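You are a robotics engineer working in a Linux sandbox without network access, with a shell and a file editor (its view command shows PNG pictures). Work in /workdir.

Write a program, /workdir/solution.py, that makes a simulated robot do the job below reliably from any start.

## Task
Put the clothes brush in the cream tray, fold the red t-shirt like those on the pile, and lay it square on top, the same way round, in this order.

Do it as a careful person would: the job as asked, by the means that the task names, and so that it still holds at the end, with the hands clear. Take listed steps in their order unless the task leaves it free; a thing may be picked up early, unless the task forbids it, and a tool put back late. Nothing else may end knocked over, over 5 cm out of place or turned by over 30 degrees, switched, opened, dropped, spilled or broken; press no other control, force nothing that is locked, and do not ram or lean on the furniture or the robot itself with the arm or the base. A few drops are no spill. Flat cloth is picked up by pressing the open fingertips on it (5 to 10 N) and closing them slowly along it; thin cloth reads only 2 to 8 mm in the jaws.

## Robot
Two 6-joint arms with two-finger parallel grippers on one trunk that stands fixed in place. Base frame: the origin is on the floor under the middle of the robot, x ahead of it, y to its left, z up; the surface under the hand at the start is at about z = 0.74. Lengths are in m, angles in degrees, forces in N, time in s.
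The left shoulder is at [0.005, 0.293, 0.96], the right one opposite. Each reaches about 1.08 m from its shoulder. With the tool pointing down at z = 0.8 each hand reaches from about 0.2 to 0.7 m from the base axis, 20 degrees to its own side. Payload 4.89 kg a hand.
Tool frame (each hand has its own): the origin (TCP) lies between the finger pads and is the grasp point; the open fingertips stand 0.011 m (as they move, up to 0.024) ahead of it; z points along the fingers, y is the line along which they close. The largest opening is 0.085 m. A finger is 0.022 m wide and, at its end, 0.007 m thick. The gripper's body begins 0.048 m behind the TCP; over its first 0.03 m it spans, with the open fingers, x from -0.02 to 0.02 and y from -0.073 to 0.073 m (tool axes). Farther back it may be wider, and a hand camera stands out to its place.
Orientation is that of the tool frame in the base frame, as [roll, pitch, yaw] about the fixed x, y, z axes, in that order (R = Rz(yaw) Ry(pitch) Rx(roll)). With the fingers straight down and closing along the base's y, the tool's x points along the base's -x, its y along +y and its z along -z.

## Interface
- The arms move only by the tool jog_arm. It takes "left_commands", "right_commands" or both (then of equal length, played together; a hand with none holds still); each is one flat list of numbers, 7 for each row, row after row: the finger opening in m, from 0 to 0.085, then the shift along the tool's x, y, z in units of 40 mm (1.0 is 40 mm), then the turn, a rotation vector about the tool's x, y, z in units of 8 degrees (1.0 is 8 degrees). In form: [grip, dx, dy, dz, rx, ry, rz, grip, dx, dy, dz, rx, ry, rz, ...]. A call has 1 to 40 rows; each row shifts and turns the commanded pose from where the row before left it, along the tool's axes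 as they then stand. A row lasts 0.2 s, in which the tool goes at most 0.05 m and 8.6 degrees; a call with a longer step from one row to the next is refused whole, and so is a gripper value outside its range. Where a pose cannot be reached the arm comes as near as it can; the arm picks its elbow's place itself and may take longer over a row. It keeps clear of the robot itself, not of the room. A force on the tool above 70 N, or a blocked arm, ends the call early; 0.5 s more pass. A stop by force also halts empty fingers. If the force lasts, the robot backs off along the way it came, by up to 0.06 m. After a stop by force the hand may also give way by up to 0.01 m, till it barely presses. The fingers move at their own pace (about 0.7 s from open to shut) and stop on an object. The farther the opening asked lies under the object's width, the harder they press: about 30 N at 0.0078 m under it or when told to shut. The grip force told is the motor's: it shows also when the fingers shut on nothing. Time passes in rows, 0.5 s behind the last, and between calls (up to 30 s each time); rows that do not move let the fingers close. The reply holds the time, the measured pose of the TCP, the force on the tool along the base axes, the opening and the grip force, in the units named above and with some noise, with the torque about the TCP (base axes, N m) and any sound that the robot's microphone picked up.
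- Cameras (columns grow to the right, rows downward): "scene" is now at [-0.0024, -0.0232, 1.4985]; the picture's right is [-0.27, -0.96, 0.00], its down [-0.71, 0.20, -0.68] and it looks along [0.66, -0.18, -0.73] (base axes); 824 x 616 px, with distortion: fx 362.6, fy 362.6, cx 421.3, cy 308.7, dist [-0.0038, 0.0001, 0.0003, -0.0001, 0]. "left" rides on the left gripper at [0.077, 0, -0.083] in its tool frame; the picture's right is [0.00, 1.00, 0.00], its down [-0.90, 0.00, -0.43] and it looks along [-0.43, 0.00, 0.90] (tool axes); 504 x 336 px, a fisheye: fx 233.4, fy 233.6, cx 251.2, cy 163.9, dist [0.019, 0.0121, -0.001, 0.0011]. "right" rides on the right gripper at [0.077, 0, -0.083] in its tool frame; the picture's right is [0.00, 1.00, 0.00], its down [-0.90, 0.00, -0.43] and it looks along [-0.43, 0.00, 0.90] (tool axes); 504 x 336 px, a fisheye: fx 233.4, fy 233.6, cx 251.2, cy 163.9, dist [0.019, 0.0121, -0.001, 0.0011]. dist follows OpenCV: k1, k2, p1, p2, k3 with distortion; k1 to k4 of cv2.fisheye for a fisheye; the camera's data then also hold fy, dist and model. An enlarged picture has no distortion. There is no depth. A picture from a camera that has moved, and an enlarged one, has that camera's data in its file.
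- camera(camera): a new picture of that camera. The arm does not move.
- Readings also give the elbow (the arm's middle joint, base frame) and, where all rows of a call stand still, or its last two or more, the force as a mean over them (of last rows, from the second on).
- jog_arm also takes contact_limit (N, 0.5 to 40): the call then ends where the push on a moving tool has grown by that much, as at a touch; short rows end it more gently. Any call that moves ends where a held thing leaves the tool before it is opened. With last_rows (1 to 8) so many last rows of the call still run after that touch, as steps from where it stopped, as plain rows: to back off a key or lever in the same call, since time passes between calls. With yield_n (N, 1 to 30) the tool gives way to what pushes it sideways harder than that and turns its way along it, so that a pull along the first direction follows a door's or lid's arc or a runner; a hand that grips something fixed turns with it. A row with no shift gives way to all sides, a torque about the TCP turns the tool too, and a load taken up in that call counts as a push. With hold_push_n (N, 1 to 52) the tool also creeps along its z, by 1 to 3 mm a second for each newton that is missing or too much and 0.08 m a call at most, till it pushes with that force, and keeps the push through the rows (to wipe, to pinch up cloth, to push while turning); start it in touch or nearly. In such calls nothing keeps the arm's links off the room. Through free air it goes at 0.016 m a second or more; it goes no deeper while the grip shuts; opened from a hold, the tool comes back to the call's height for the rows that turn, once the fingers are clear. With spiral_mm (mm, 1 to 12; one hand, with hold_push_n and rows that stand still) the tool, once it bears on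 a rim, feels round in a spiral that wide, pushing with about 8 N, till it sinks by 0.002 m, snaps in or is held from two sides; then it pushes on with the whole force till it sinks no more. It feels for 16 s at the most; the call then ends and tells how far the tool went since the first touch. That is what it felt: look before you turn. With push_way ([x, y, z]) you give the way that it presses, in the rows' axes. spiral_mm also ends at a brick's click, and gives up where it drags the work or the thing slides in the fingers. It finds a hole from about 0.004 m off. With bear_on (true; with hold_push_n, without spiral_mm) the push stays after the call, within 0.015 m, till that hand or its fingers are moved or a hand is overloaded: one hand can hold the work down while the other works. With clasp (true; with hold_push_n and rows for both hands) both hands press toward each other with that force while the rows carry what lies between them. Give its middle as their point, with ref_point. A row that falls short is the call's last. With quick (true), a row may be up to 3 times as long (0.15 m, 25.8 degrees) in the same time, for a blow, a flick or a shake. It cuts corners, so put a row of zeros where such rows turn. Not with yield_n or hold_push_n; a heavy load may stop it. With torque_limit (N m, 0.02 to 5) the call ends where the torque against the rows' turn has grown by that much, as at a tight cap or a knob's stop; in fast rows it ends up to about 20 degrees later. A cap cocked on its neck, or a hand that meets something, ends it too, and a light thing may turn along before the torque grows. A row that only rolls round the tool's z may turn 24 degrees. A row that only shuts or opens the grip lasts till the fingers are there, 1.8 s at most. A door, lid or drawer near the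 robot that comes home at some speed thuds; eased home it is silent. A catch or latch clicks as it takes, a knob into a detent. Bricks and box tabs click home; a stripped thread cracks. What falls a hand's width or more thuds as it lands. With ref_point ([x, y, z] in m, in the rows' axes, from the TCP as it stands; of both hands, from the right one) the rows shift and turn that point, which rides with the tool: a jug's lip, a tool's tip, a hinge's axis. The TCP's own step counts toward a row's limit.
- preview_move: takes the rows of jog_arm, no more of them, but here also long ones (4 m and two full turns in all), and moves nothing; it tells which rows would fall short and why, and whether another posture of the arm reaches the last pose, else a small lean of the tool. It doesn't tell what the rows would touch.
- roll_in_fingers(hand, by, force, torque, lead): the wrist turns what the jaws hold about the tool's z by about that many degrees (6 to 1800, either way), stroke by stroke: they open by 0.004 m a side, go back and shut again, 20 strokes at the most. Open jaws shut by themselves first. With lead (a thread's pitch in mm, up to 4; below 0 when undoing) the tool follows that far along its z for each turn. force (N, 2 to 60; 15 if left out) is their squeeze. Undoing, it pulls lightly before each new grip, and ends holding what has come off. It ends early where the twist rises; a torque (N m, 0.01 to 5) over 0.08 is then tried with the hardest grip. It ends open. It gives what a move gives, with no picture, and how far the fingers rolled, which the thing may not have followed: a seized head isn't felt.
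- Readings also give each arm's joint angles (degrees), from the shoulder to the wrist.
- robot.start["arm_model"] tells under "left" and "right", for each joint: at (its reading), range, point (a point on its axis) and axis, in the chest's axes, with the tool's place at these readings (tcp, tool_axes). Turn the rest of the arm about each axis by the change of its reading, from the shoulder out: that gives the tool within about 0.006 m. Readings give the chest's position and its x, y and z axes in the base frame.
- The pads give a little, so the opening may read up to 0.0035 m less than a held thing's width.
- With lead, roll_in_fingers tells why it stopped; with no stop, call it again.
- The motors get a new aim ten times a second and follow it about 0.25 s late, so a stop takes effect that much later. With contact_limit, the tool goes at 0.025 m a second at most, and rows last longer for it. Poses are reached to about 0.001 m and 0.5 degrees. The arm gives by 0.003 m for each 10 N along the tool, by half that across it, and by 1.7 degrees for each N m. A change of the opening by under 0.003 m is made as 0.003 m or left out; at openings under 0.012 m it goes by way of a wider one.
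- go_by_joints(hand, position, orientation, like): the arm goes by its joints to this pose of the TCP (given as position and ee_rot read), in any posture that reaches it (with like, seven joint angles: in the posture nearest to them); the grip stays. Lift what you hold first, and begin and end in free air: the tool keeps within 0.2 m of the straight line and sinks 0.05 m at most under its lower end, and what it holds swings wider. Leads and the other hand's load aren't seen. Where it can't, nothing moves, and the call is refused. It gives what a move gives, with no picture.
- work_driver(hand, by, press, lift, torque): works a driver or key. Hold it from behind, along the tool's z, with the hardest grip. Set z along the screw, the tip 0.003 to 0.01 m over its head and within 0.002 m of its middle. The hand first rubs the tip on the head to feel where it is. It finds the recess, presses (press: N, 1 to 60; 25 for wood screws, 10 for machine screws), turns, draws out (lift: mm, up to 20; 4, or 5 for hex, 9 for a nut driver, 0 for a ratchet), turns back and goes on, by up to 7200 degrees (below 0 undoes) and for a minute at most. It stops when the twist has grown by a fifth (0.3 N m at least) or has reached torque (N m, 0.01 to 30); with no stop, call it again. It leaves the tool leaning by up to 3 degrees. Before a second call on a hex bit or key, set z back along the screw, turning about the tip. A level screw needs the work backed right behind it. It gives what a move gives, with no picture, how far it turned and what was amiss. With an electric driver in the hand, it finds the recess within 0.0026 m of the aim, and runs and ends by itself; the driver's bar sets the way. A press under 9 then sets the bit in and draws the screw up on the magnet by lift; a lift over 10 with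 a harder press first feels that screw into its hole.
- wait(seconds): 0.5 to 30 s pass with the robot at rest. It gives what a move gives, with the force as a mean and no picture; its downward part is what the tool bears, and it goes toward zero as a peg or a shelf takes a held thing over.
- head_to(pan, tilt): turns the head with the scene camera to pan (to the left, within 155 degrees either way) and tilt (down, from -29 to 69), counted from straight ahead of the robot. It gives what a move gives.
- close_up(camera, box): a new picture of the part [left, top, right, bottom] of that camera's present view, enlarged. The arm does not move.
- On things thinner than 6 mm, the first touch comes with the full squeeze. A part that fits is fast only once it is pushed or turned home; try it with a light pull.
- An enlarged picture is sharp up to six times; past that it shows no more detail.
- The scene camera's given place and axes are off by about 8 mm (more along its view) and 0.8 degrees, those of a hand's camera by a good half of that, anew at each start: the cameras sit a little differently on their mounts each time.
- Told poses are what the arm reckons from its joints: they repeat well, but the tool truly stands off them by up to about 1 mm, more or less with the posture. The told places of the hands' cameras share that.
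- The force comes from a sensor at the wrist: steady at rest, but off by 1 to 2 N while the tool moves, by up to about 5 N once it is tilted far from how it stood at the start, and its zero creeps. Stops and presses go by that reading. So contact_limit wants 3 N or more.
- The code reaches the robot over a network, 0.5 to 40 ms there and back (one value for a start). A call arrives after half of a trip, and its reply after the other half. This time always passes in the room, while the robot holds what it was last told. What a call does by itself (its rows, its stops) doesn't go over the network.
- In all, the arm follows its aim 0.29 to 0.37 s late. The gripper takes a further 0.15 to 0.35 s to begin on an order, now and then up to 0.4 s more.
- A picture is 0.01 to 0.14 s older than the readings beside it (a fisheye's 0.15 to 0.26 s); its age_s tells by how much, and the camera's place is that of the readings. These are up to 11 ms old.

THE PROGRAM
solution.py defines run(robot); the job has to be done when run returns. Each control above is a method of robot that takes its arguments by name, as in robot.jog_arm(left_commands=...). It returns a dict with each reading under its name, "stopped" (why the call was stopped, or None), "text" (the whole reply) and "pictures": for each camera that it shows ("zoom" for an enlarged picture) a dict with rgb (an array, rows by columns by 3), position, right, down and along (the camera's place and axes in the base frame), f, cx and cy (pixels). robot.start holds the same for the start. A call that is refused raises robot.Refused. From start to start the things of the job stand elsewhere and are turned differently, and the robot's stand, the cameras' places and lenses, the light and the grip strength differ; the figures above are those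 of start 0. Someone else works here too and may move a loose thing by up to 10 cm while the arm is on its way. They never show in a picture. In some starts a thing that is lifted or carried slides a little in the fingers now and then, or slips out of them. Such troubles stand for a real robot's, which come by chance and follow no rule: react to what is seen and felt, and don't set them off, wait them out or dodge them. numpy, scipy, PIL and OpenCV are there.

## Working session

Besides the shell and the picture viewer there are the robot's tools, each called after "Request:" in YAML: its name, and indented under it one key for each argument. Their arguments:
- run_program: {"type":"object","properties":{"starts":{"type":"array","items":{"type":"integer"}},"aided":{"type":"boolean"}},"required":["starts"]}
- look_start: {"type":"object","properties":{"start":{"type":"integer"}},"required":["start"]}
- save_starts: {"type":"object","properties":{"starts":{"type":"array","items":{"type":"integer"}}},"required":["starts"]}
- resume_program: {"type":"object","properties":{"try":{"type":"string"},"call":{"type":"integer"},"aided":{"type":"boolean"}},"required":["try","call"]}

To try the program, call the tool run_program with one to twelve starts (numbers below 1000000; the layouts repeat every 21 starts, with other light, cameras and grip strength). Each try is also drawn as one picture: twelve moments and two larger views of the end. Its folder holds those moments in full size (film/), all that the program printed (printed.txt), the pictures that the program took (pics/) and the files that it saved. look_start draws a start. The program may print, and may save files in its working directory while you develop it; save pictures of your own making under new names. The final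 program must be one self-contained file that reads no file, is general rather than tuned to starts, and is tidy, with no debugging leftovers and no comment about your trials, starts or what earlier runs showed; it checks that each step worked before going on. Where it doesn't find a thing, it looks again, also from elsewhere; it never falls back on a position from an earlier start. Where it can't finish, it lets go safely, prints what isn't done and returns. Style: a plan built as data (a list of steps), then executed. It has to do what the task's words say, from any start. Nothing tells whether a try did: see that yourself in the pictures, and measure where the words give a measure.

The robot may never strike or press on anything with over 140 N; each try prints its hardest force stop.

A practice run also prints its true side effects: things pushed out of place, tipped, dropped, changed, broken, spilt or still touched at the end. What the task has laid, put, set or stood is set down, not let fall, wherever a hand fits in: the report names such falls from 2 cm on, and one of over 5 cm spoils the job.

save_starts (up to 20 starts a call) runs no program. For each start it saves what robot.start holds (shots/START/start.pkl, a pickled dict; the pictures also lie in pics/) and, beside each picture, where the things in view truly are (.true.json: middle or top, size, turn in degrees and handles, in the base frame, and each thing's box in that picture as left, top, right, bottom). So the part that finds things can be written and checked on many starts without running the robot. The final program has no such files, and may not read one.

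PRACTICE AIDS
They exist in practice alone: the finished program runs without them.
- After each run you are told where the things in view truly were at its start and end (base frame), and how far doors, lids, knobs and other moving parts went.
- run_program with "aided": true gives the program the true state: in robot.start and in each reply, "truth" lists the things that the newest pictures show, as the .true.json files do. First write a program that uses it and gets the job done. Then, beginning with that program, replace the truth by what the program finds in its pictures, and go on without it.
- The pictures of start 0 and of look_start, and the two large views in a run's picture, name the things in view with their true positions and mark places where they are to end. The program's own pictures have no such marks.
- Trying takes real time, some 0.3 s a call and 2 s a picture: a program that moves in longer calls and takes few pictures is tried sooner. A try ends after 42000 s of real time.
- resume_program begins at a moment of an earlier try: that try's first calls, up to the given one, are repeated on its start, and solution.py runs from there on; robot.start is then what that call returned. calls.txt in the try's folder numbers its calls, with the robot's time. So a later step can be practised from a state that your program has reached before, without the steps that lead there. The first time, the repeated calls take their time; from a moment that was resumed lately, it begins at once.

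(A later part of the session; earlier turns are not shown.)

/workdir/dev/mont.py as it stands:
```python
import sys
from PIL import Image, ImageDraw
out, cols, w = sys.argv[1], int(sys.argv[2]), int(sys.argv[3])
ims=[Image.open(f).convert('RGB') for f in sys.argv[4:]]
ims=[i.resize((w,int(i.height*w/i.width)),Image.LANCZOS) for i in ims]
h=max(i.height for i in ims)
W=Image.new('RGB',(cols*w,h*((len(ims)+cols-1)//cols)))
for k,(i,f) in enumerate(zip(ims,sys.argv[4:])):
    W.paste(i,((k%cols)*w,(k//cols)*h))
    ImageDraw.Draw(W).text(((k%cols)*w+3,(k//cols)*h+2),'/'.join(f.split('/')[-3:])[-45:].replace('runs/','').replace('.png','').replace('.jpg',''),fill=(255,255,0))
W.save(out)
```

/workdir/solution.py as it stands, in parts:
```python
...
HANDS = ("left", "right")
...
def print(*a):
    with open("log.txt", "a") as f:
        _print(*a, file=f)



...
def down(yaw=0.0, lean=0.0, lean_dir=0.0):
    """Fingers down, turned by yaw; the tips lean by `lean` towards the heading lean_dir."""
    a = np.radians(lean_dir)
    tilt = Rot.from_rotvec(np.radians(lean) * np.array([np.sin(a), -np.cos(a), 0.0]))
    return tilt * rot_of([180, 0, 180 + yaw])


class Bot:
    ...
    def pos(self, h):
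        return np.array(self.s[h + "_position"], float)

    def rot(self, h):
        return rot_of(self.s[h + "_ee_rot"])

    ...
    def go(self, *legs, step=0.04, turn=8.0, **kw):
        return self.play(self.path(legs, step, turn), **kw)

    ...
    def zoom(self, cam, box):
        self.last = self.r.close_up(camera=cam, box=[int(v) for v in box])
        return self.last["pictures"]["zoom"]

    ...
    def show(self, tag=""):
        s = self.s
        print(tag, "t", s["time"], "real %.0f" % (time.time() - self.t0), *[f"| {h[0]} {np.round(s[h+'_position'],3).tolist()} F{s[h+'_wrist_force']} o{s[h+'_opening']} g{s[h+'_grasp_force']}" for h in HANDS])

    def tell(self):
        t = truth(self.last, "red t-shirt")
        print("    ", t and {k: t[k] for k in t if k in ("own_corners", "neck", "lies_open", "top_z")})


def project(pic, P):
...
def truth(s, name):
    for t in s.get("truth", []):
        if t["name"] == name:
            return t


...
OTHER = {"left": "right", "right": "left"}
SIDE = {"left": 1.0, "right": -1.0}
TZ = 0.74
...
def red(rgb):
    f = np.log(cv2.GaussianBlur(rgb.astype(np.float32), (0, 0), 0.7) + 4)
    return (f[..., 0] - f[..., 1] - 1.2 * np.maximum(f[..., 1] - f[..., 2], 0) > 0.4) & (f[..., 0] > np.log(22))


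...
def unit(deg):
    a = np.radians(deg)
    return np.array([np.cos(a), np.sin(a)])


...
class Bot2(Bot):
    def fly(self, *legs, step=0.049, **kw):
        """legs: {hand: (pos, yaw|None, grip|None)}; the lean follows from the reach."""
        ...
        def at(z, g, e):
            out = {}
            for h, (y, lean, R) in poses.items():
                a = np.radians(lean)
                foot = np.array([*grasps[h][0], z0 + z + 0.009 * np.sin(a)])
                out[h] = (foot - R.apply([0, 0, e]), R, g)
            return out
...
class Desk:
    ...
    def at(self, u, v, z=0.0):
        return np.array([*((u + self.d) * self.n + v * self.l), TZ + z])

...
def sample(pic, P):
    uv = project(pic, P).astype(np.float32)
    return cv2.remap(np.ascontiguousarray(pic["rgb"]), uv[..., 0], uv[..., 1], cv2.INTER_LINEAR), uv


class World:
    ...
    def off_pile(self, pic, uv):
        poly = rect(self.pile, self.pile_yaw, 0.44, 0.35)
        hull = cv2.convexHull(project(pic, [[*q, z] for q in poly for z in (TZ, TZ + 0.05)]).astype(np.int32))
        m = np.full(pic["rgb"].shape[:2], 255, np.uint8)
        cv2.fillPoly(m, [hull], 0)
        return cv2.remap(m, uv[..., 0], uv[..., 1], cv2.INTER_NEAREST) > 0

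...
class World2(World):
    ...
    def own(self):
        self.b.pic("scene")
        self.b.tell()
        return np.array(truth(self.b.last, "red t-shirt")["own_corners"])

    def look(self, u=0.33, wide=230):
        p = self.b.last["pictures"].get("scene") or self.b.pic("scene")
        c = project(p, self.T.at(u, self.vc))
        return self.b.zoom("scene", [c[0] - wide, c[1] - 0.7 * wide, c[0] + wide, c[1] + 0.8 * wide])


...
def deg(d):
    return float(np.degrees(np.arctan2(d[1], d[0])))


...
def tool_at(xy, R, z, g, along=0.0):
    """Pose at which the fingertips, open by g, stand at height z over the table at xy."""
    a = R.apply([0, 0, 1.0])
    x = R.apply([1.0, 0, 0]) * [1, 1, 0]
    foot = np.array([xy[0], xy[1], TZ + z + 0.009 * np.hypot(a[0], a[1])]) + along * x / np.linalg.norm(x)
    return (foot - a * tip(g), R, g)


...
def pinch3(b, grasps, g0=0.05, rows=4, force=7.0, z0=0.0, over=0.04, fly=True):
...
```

```bash
cd /workdir && for s in 8 19 9 14 1 13; do echo == $s; grep -v "top_z\|poses cost" runs/013_start$s/log.txt | cut -c1-200 | tail -n +4; done; F=""; for s in 8 19 9 14 1 13; do F="$F $(ls runs/013_start$s/pics/*zoom*.png | tail -3)"; done; python3 dev/mont.py /tmp/m.png 3 560 $F
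```

```text
== 8
tray gripped t 27.1 real 19 | l [0.55, 0.439, 0.771] F[0.5, -0.2, 0.2] o0.0029 g21.9 | r [0.498, -0.401, 0.999] F[0.0, 0.4, -0.2] o0.0559 g0.0
tray moved t 30.1 real 21 | l [0.536, 0.608, 0.872] F[0.1, -0.8, -0.3] o0.03 g0.1 | r [0.498, -0.401, 0.999] F[0.3, 0.4, -0.3] o0.0559 g0.1
hang 0.604 tip [ 0.62  -0.034]
pinch3 {'left': (-67, 0, 'z 0.0010', 4.0, 0.0053, 8.2)} [[7.4]] t 49.5
hang 0.624 tip [ 0.586 -0.09 ]
pinch3 {'right': (65, 0, 'z 0.0010', 4.5, 0.0036, 7.7)} [[5.5]] t 69.4
STOPPED stopped in row 3 (left hand): the force on the tool changed by as much 
taut at 0.645 [ 0.2 -2.5 -0.9] [-0.3  2.5 -1. ] t 76.5
holding {'left': 3, 'right': 1} ell 0.437
parked t 89.6 real 777 | l [0.45, 0.574, 1.05] F[0.5, -0.1, -0.3] o0.06 g0.0 | r [0.481, -0.476, 1.099] F[0.3, 0.2, 0.2] o0.06 g0.0
pinch3 {'left': (-86, 0, 'z 0.0012', 7.3, 0.0043, 27.0), 'right': (8, 0, 'z -0.0001', 4.0, 0.0043, 9.6)} [[7.8, 3.4], [8.1, 4.7]] t 97.8
STOPPED stopped in row 2 (right hand): the force on the tool changed by as muc 
taut at 0.651 [ 0.5 -2.4 -0.5] [ 0.1  2.7 -0.7] t 105.3
holding {'left': 3, 'right': 2} ell 0.513
parked t 117.6 real 1343 | l [0.449, 0.574, 1.051] F[0.7, -0.7, 0.2] o0.0607 g0.0 | r [0.479, -0.476, 1.1] F[0.5, -0.2, 0.1] o0.06 g0.1
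pinch3 {'left': (2, 0, 'z 0.0000', 5.3, 0.0041, 6.3), 'right': (2, 0, 'z 0.0000', 4.1, 0.0029, 26.9)} [[6.6, 6.5]] t 124.5
parked t 142.1 real 1715 | l [0.449, 0.574, 1.05] F[0.3, -0.7, -0.3] o0.06 g0.1 | r [0.479, -0.477, 1.101] F[0.1, 0.9, -0.2] o0.0607 g0.0
== 19
tray gripped t 26.4 real 18 | l [0.505, 0.458, 0.771] F[-0.1, 0.8, 0.1] o0.003 g19.1 | r [0.45, -0.749, 1.1] F[0.1, 0.7, 0.8] o0.0851 g0.0
tray moved t 29.4 real 21 | l [0.515, 0.627, 0.87] F[-0.4, 0.8, -0.2] o0.03 g0.2 | r [0.45, -0.749, 1.1] F[0.2, 0.2, 0.6] o0.0851 g0.0
hang 0.568 tip [ 0.583 -0.012]
pinch3 {'left': (-74, 0, 'z 0.0010', 9.1, 0.0042, 22.8)} [[8.7]] t 56.8
hang 0.700 tip [ 0.583 -0.16 ]
pinch3 {'right': (81, 0, 'z 0.0010', 5.5, 0.0042, 5.5)} [[6.7]] t 78.0
STOPPED stopped in row 3 (left hand): the force on the tool changed by as much 
taut at 0.700 [-0.3 -1.2 -0.6] [ 0.7  2.9 -0.3] t 84.5
holding {'left': 3, 'right': 1} ell 0.407
parked t 96.0 real 794 | l [0.451, 0.655, 1.05] F[0.2, 0.0, 0.0] o0.0604 g0.0 | r [0.48, -0.451, 1.102] F[0.4, 0.2, 0.2] o0.0604 g0.0
pinch3 {'left': (79, 0, 'z 0.0010', 7.8, 0.0072, 7.7), 'right': (14, 0, 'z 0.0010', 6.7, 0.0049, 4.2)} [[8.5, 8.6]] t 104.7
STOPPED stopped in row 2 (right hand): the force on the tool changed by as muc 
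taut at 0.628 [ 0.1 -2.7 -1.5] [0.2 3.4 0. ] t 110.0
holding {'left': 3, 'right': 2} ell 0.521
parked t 124.1 real 1314 | l [0.45, 0.656, 1.051] F[-0.1, 1.0, 0.1] o0.0597 g0.0 | r [0.481, -0.451, 1.101] F[0.1, 0.0, 0.8] o0.0604 g0.1
pinch3 {'left': (-15, 0, 'z 0.0000', 6.7, 0.0046, 6.0), 'right': (-15, 0, 'z 0.0000', 5.1, 0.0023, 23.0)} [[8.1, 5.2]] t 131.6
parked t 150.2 real 1713 | l [0.45, 0.655, 1.051] F[0.2, 1.1, -0.2] o0.06 g0.0 | r [0.48, -0.45, 1.1] F[0.4, 0.1, 0.5] o0.0604 g0.1
== 9
brush held t 26.7 real 18 | l [0.527, 0.244, 0.768] F[-0.3, -0.1, 1.6] o0.042 g39.8 | r [0.5, -0.401, 0.998] F[0.6, -0.3, -0.7] o0.0563 g0.0
STOPPED stopped in row 4 (left hand): the force on the tool changed by as much 
tray gripped t 40.3 real 27 | l [0.614, 0.464, 0.771] F[0.1, 0.4, 0.7] o0.0028 g35.3 | r [0.5, -0.401, 0.998] F[0.4, -0.1, 0.1] o0.0563 g0.1
tray moved t 43.2 real 30 | l [0.61, 0.634, 0.871] F[0.6, 0.0, -0.4] o0.0301 g0.1 | r [0.5, -0.401, 0.998] F[0.7, -0.1, -0.4] o0.0563 g0.0
hang 0.572 tip [0.627 0.022]
pinch3 {'left': (-67, 0, 'z 0.0010', 5.1, 0.0046, 13.4)} [[6.4]] t 63.0
hang 0.808 tip [0.633 0.026]
pinch3 {'right': (85, 0, 'z 0.0001', 4.8, 0.0059, 14.4)} [[3.9], [5.0]] t 83.0
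STOPPED stopped in row 1 (right hand): the force on the tool changed by as muc 
taut at 0.728 [  0.5 -15.4  -0.6] [ 0.3 13.6 -1. ] t 88.8
holding {'left': 3, 'right': 1} ell 0.343
STOPPED None 
parked t 99.7 real 756 | l [0.448, 0.603, 1.05] F[0.3, -0.4, 0.2] o0.0609 g0.2 | r [0.478, -0.447, 1.098] F[0.7, 0.4, -0.2] o0.0605 g0.0
pinch3 {'left': (43, 30, 'z 0.0036', 7.4, 0.0038, 13.3), 'right': (-4, 0, 'z 0.0052', 5.4, 0.0035, 25.3)} [[11.1, 15.0], [9.6, 9.9], [9.1, 10.1], [8.3, 7.8]] t 111.7
STOPPED stopped in row 3 (right hand): the force on the tool changed by as muc 
taut at 0.660 [-0.2 -2.9 -0.4] [ 0.9  3.4 -0.7] t 118.5
holding {'left': 3, 'right': 2} ell 0.508
parked t 131.6 real 1289 | l [0.448, 0.602, 1.051] F[0.5, -0.4, -0.3] o0.0595 g0.1 | r [0.48, -0.45, 1.099] F[0.6, 0.4, -0.2] o0.0609 g0.1
pinch3 {'left': (1, 0, 'z 0.0000', 7.3, 0.0032, 7.2), 'right': (1, 0, 'z 0.0000', 4.7, 0.0028, 10.8)} [[7.6, 5.1]] t 138.1
parked t 157.1 real 1704 | l [0.448, 0.603, 1.051] F[0.0, -0.3, 0.1] o0.0595 g0.1 | r [0.481, -0.45, 1.099] F[0.7, 0.2, -0.1] o0.0595 g0.0
== 14
tray gripped t 23.1 real 17 | l [0.455, 0.402, 0.771] F[0.1, 0.8, 1.8] o0.0029 g16.6 | r [0.45, -0.75, 1.1] F[0.1, -0.3, -0.3] o0.0851 g0.0
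tray moved t 26.1 real 19 | l [0.454, 0.572, 0.871] F[-0.2, 1.1, 1.0] o0.03 g0.0 | r [0.45, -0.749, 1.1] F[0.3, -0.3, 0.0] o0.0851 g0.1
hang 0.576 tip [0.568 0.023]
pinch3 {'left': (-62, 0, 'z 0.0010', 5.3, 0.0051, 2.6)} [[7.4]] t 47.3
hang 0.784 tip [0.612 0.023]
pinch3 {'right': (82, 0, 'z -0.0006', 3.8, 0.0044, 3.6)} [[1.7], [4.2]] t 66.6
STOPPED stopped in row 2 (left hand): the force on the tool changed by as much 
taut at 0.742 [ 0.2 -1.2 -0.1] [ 0.1  2.2 -1.1] t 72.2
holding {'left': 3, 'right': 1} ell 0.415
parked t 84.3 real 662 | l [0.449, 0.705, 1.05] F[-0.8, 0.8, 0.4] o0.06 g0.1 | r [0.482, -0.452, 1.101] F[0.2, -0.1, -0.2] o0.0604 g0.1
pinch3 {'left': (86, 0, 'z 0.0015', 9.1, 0.0068, 14.0), 'right': (18, 0, 'z -0.0000', 4.1, 0.0044, 6.9)} [[8.7, 3.6], [8.5, 4.7]] t 93.2
STOPPED stopped in row 2 (left hand): the force on the tool changed by as much 
taut at 0.624 [ 0.3 -4.5  0.3] [-0.1  4.1 -0.7] t 98.7
holding {'left': 3, 'right': 2} ell 0.508
parked t 112.4 real 979 | l [0.452, 0.705, 1.052] F[-0.4, 0.7, 1.4] o0.0604 g0.0 | r [0.48, -0.452, 1.101] F[-0.2, 0.0, -0.2] o0.0608 g0.2
pinch3 {'left': (-10, 0, 'z 0.0001', 6.0, 0.0025, 21.3), 'right': (-10, 0, 'z -0.0009', 5.9, 0.0, 17.0)} [[7.5, 4.0], [6.9, 5.9]] t 120.0
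parked t 139.8 real 1552 | l [0.452, 0.706, 1.052] F[1.1, 0.7, 1.3] o0.0604 g0.1 | r [0.479, -0.452, 1.101] F[-0.1, -0.2, -0.3] o0.06 g0.0
== 1
brush held t 25.5 real 16 | l [0.595, 0.31, 0.768] F[-0.5, 0.3, -0.2] o0.0419 g38.5 | r [0.504, -0.4, 1.002] F[0.1, 0.2, -0.2] o0.0564 g0.1
STOPPED stopped in row 4 (left hand): the force on the tool changed by as much 
tray gripped t 39.5 real 26 | l [0.692, 0.524, 0.771] F[-0.2, 0.0, -0.3] o0.0026 g34.2 | r [0.504, -0.4, 1.002] F[0.1, 0.5, 0.1] o0.0564 g0.1
tray moved t 42.5 real 28 | l [0.699, 0.694, 0.871] F[0.3, -0.1, -0.2] o0.03 g0.0 | r [0.504, -0.4, 1.002] F[-0.1, 0.3, 0.0] o0.0564 g0.1
hang 0.592 tip [ 0.721 -0.008]
pinch3 {'left': (-76, 0, 'z 0.0010', 5.7, 0.005, 11.5)} [[6.6]] t 64.5
hang 0.680 tip [ 0.635 -0.076]
pinch3 {'right': (45, 0, 'z 0.0010', 8.7, 0.0083, 21.3)} [[7.7]] t 83.8
STOPPED stopped in row 2 (right hand): the force on the tool changed by as muc 
taut at 0.623 [ 0.1 -3.4 -1. ] [-0.4  2.8 -0.9] t 88.5
holding {'left': 3, 'right': 1} ell 0.453
parked t 101.2 real 764 | l [0.448, 0.703, 1.05] F[0.3, 0.0, -0.2] o0.0604 g0.0 | r [0.477, -0.449, 1.1] F[-0.3, 0.5, -0.2] o0.0604 g0.1
pinch3 {'left': (69, 10, 'z 0.0010', 5.9, 0.0063, 14.5), 'right': (3, 0, 'z 0.0010', 5.2, 0.004, 11.5)} [[6.2, 7.1]] t 109.6
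STOPPED stopped in row 2 (left hand): the force on the tool changed by as much 
taut at 0.648 [ 0.5 -3.  -1.2] [-0.6  2.  -1.1] t 116.4
holding {'left': 3, 'right': 2} ell 0.517
parked t 129.3 real 1223 | l [0.45, 0.706, 1.05] F[-0.1, -0.2, -0.1] o0.0604 g0.1 | r [0.478, -0.449, 1.1] F[0.2, 0.3, -0.6] o0.0604 g0.1
pinch3 {'left': (-6, 0, 'z 0.0000', 6.4, 0.002, 38.9), 'right': (-6, 0, 'z 0.0000', 4.8, 0.0023, 12.1)} [[7.1, 4.6]] t 136.0
parked t 156.5 real 1653 | l [0.451, 0.706, 1.049] F[0.0, -0.2, -0.3] o0.0601 g0.0 | r [0.478, -0.449, 1.1] F[0.1, 0.5, -0.4] o0.0604 g0.0
== 13
tray gripped t 30.8 real 21 | l [0.652, 0.402, 0.771] F[-0.3, 0.9, 1.0] o0.0029 g25.4 | r [0.5, -0.4, 1.002] F[0.2, 0.2, 0.2] o0.0561 g0.1
tray moved t 33.7 real 23 | l [0.652, 0.572, 0.871] F[-1.0, 1.1, -0.1] o0.0299 g0.0 | r [0.5, -0.4, 1.002] F[-0.2, 0.0, 0.3] o0.0561 g0.1
hang 0.592 tip [ 0.64  -0.023]
pinch3 {'left': (-75, 0, 'z 0.0010', 3.6, 0.004, 30.0)} [[4.8]] t 56.5
hang 0.708 tip [ 0.626 -0.113]
pinch3 {'right': (62, 0, 'z -0.0000', 4.3, 0.0029, 4.4)} [[3.5], [4.6]] t 75.7
STOPPED stopped in row 3 (right hand): the force on the tool changed by as muc 
taut at 0.722 [-0.1 -1.7 -0.9] [ 0.2  2.3 -0.3] t 82.0
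holding {'left': 3, 'right': 1} ell 0.448
parked t 93.8 real 757 | l [0.45, 0.64, 1.048] F[-0.1, -0.3, -0.1] o0.0605 g0.0 | r [0.48, -0.45, 1.099] F[0.3, 0.6, 0.2] o0.0605 g0.1
pinch3 {'left': (79, 0, 'z 0.0010', 4.3, 0.0059, 15.3), 'right': (11, 0, 'z 0.0010', 4.2, 0.0048, 8.2)} [[5.6, 5.8]] t 101.1
STOPPED stopped in row 2 (right hand): the force on the tool changed by as muc 
taut at 0.622 [-0.2 -3.4 -1.1] [-0.2  3.5 -0.2] t 106.7
holding {'left': 3, 'right': 2} ell 0.504
parked t 119.1 real 1193 | l [0.449, 0.642, 1.05] F[-0.3, 0.6, 0.1] o0.0605 g0.1 | r [0.478, -0.449, 1.1] F[0.2, 0.3, 0.6] o0.0601 g0.0
pinch3 {'left': (-7, 0, 'z -0.0014', 5.1, 0.002, 29.6), 'right': (-7, 0, 'z -0.0008', 4.7, 0.0011, 1.9)} [[2.2, 4.4], [5.5, 7.0]] t 126.7
parked t 146.9 real 1682 | l [0.45, 0.642, 1.051] F[-0.4, -0.2, 0.5] o0.0601 g0.1 | r [0.479, -0.45, 1.1] F[0.3, 0.4, 0.5] o0.0605 g0.0
```

View /tmp/m.png

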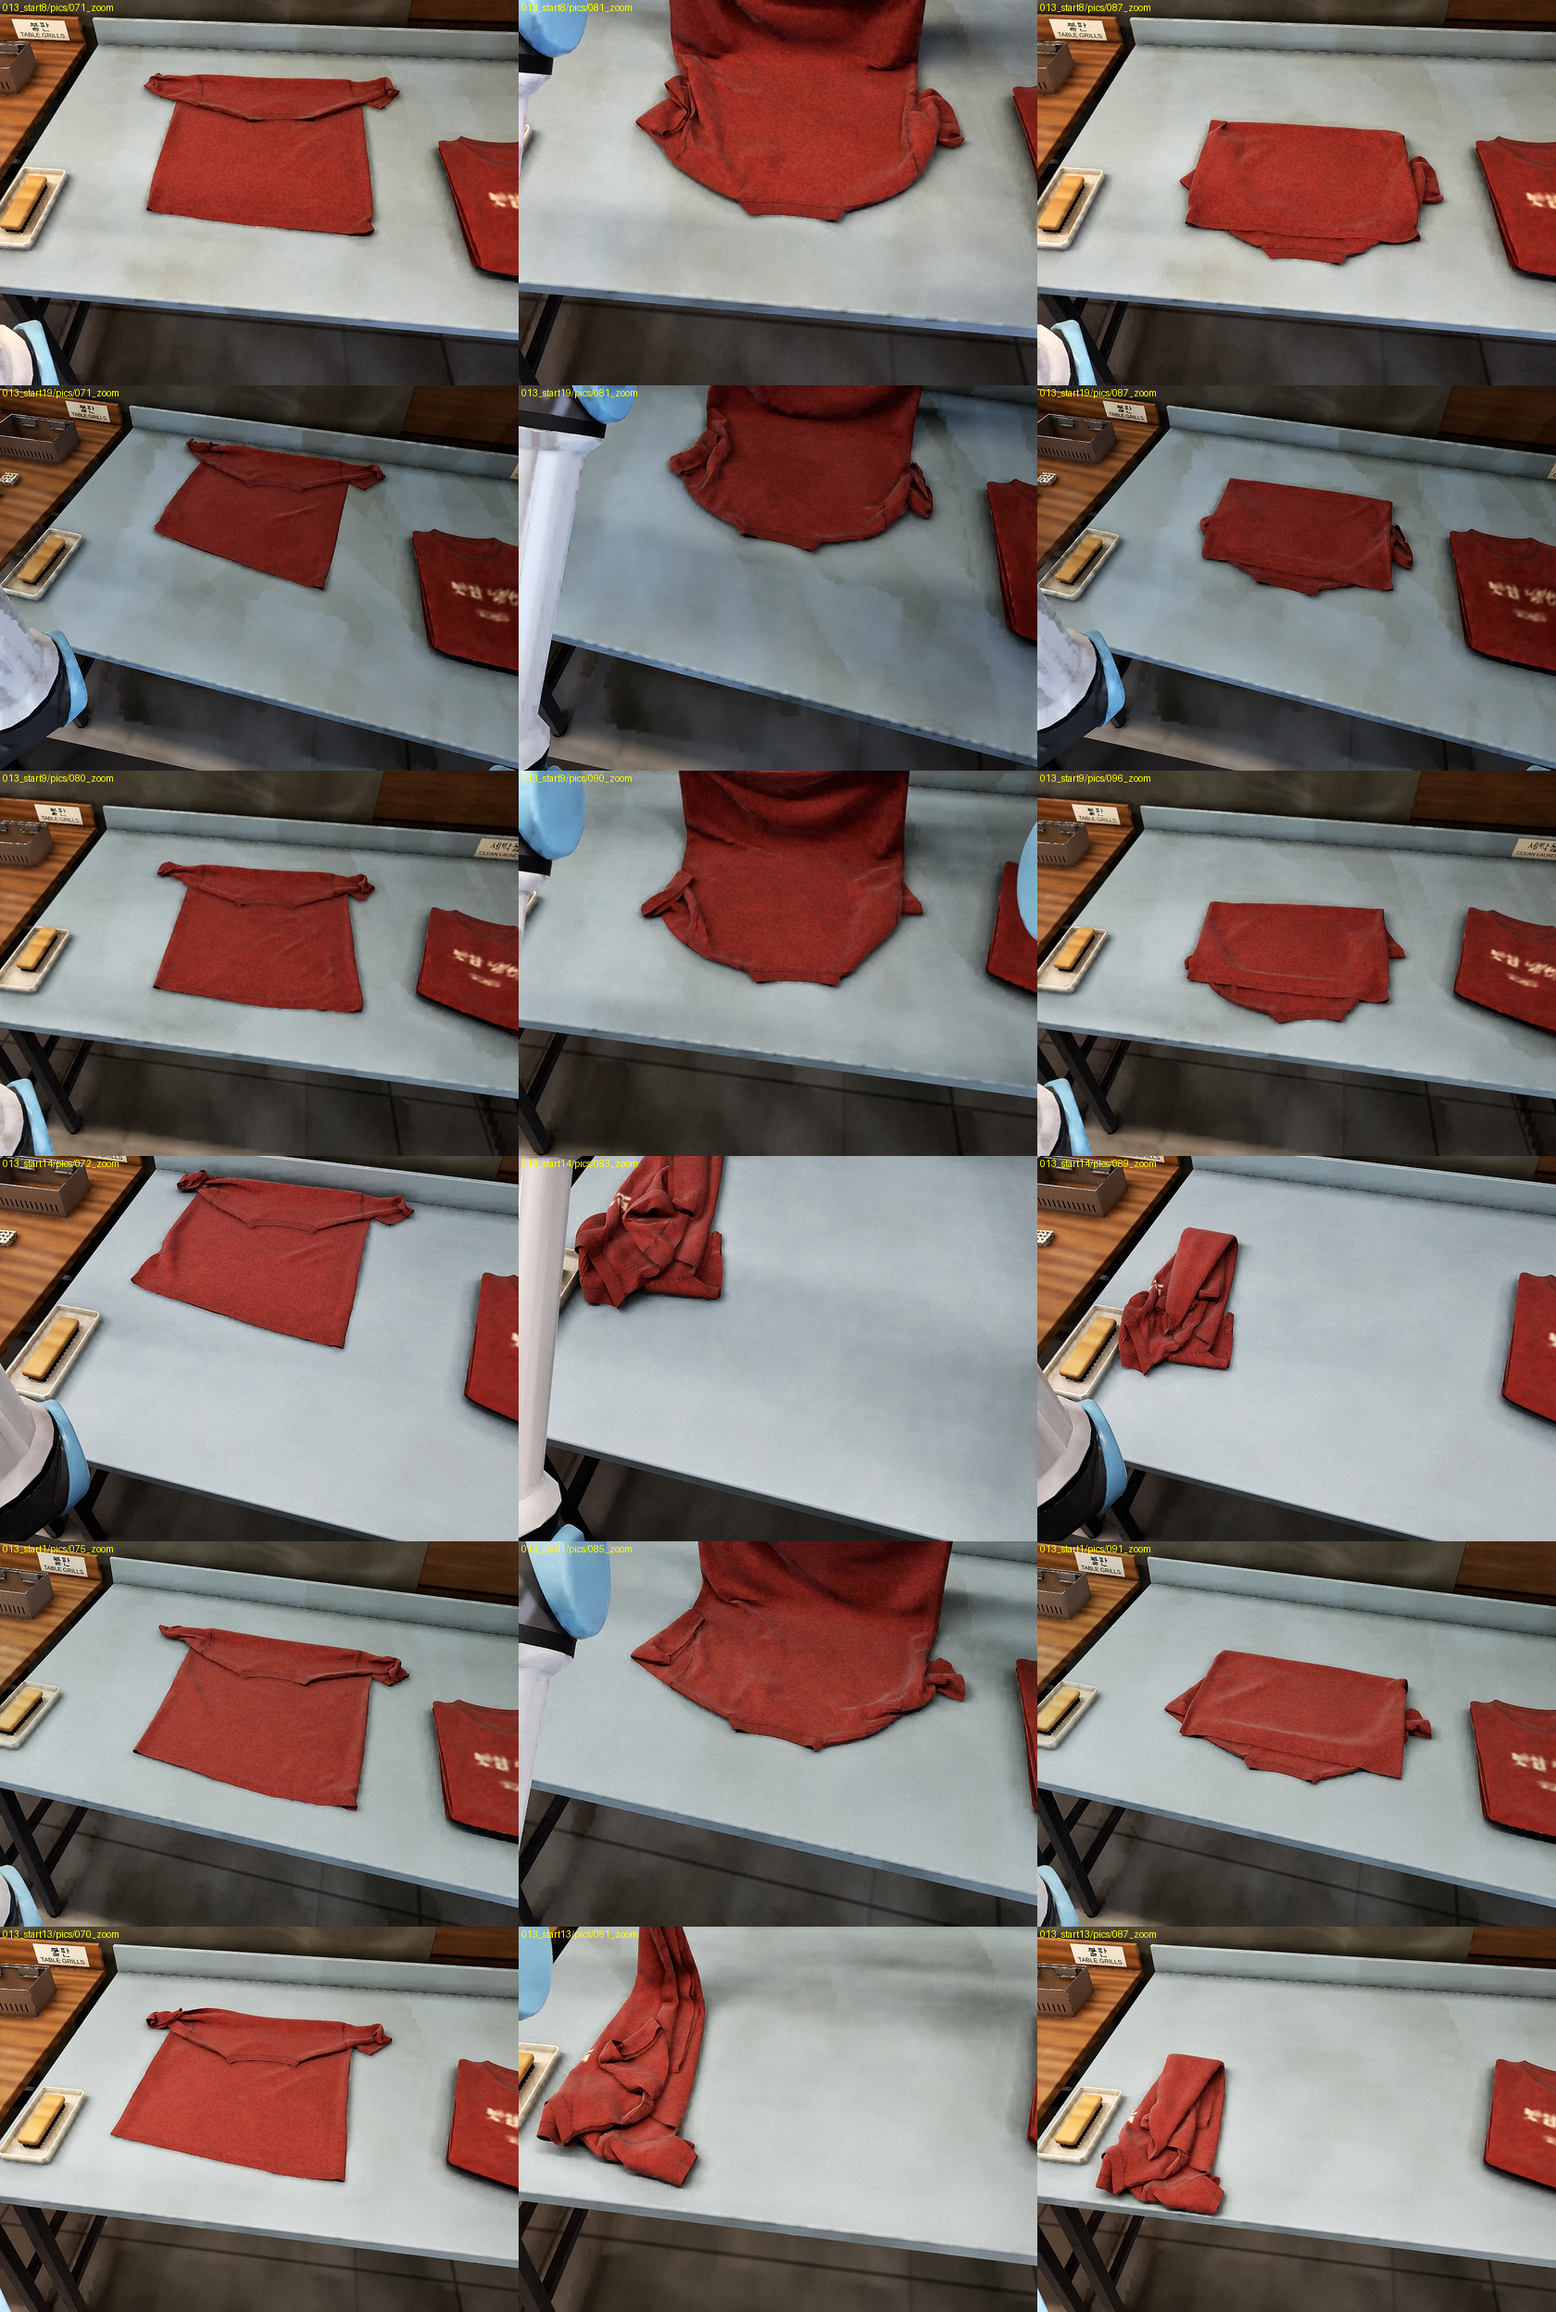

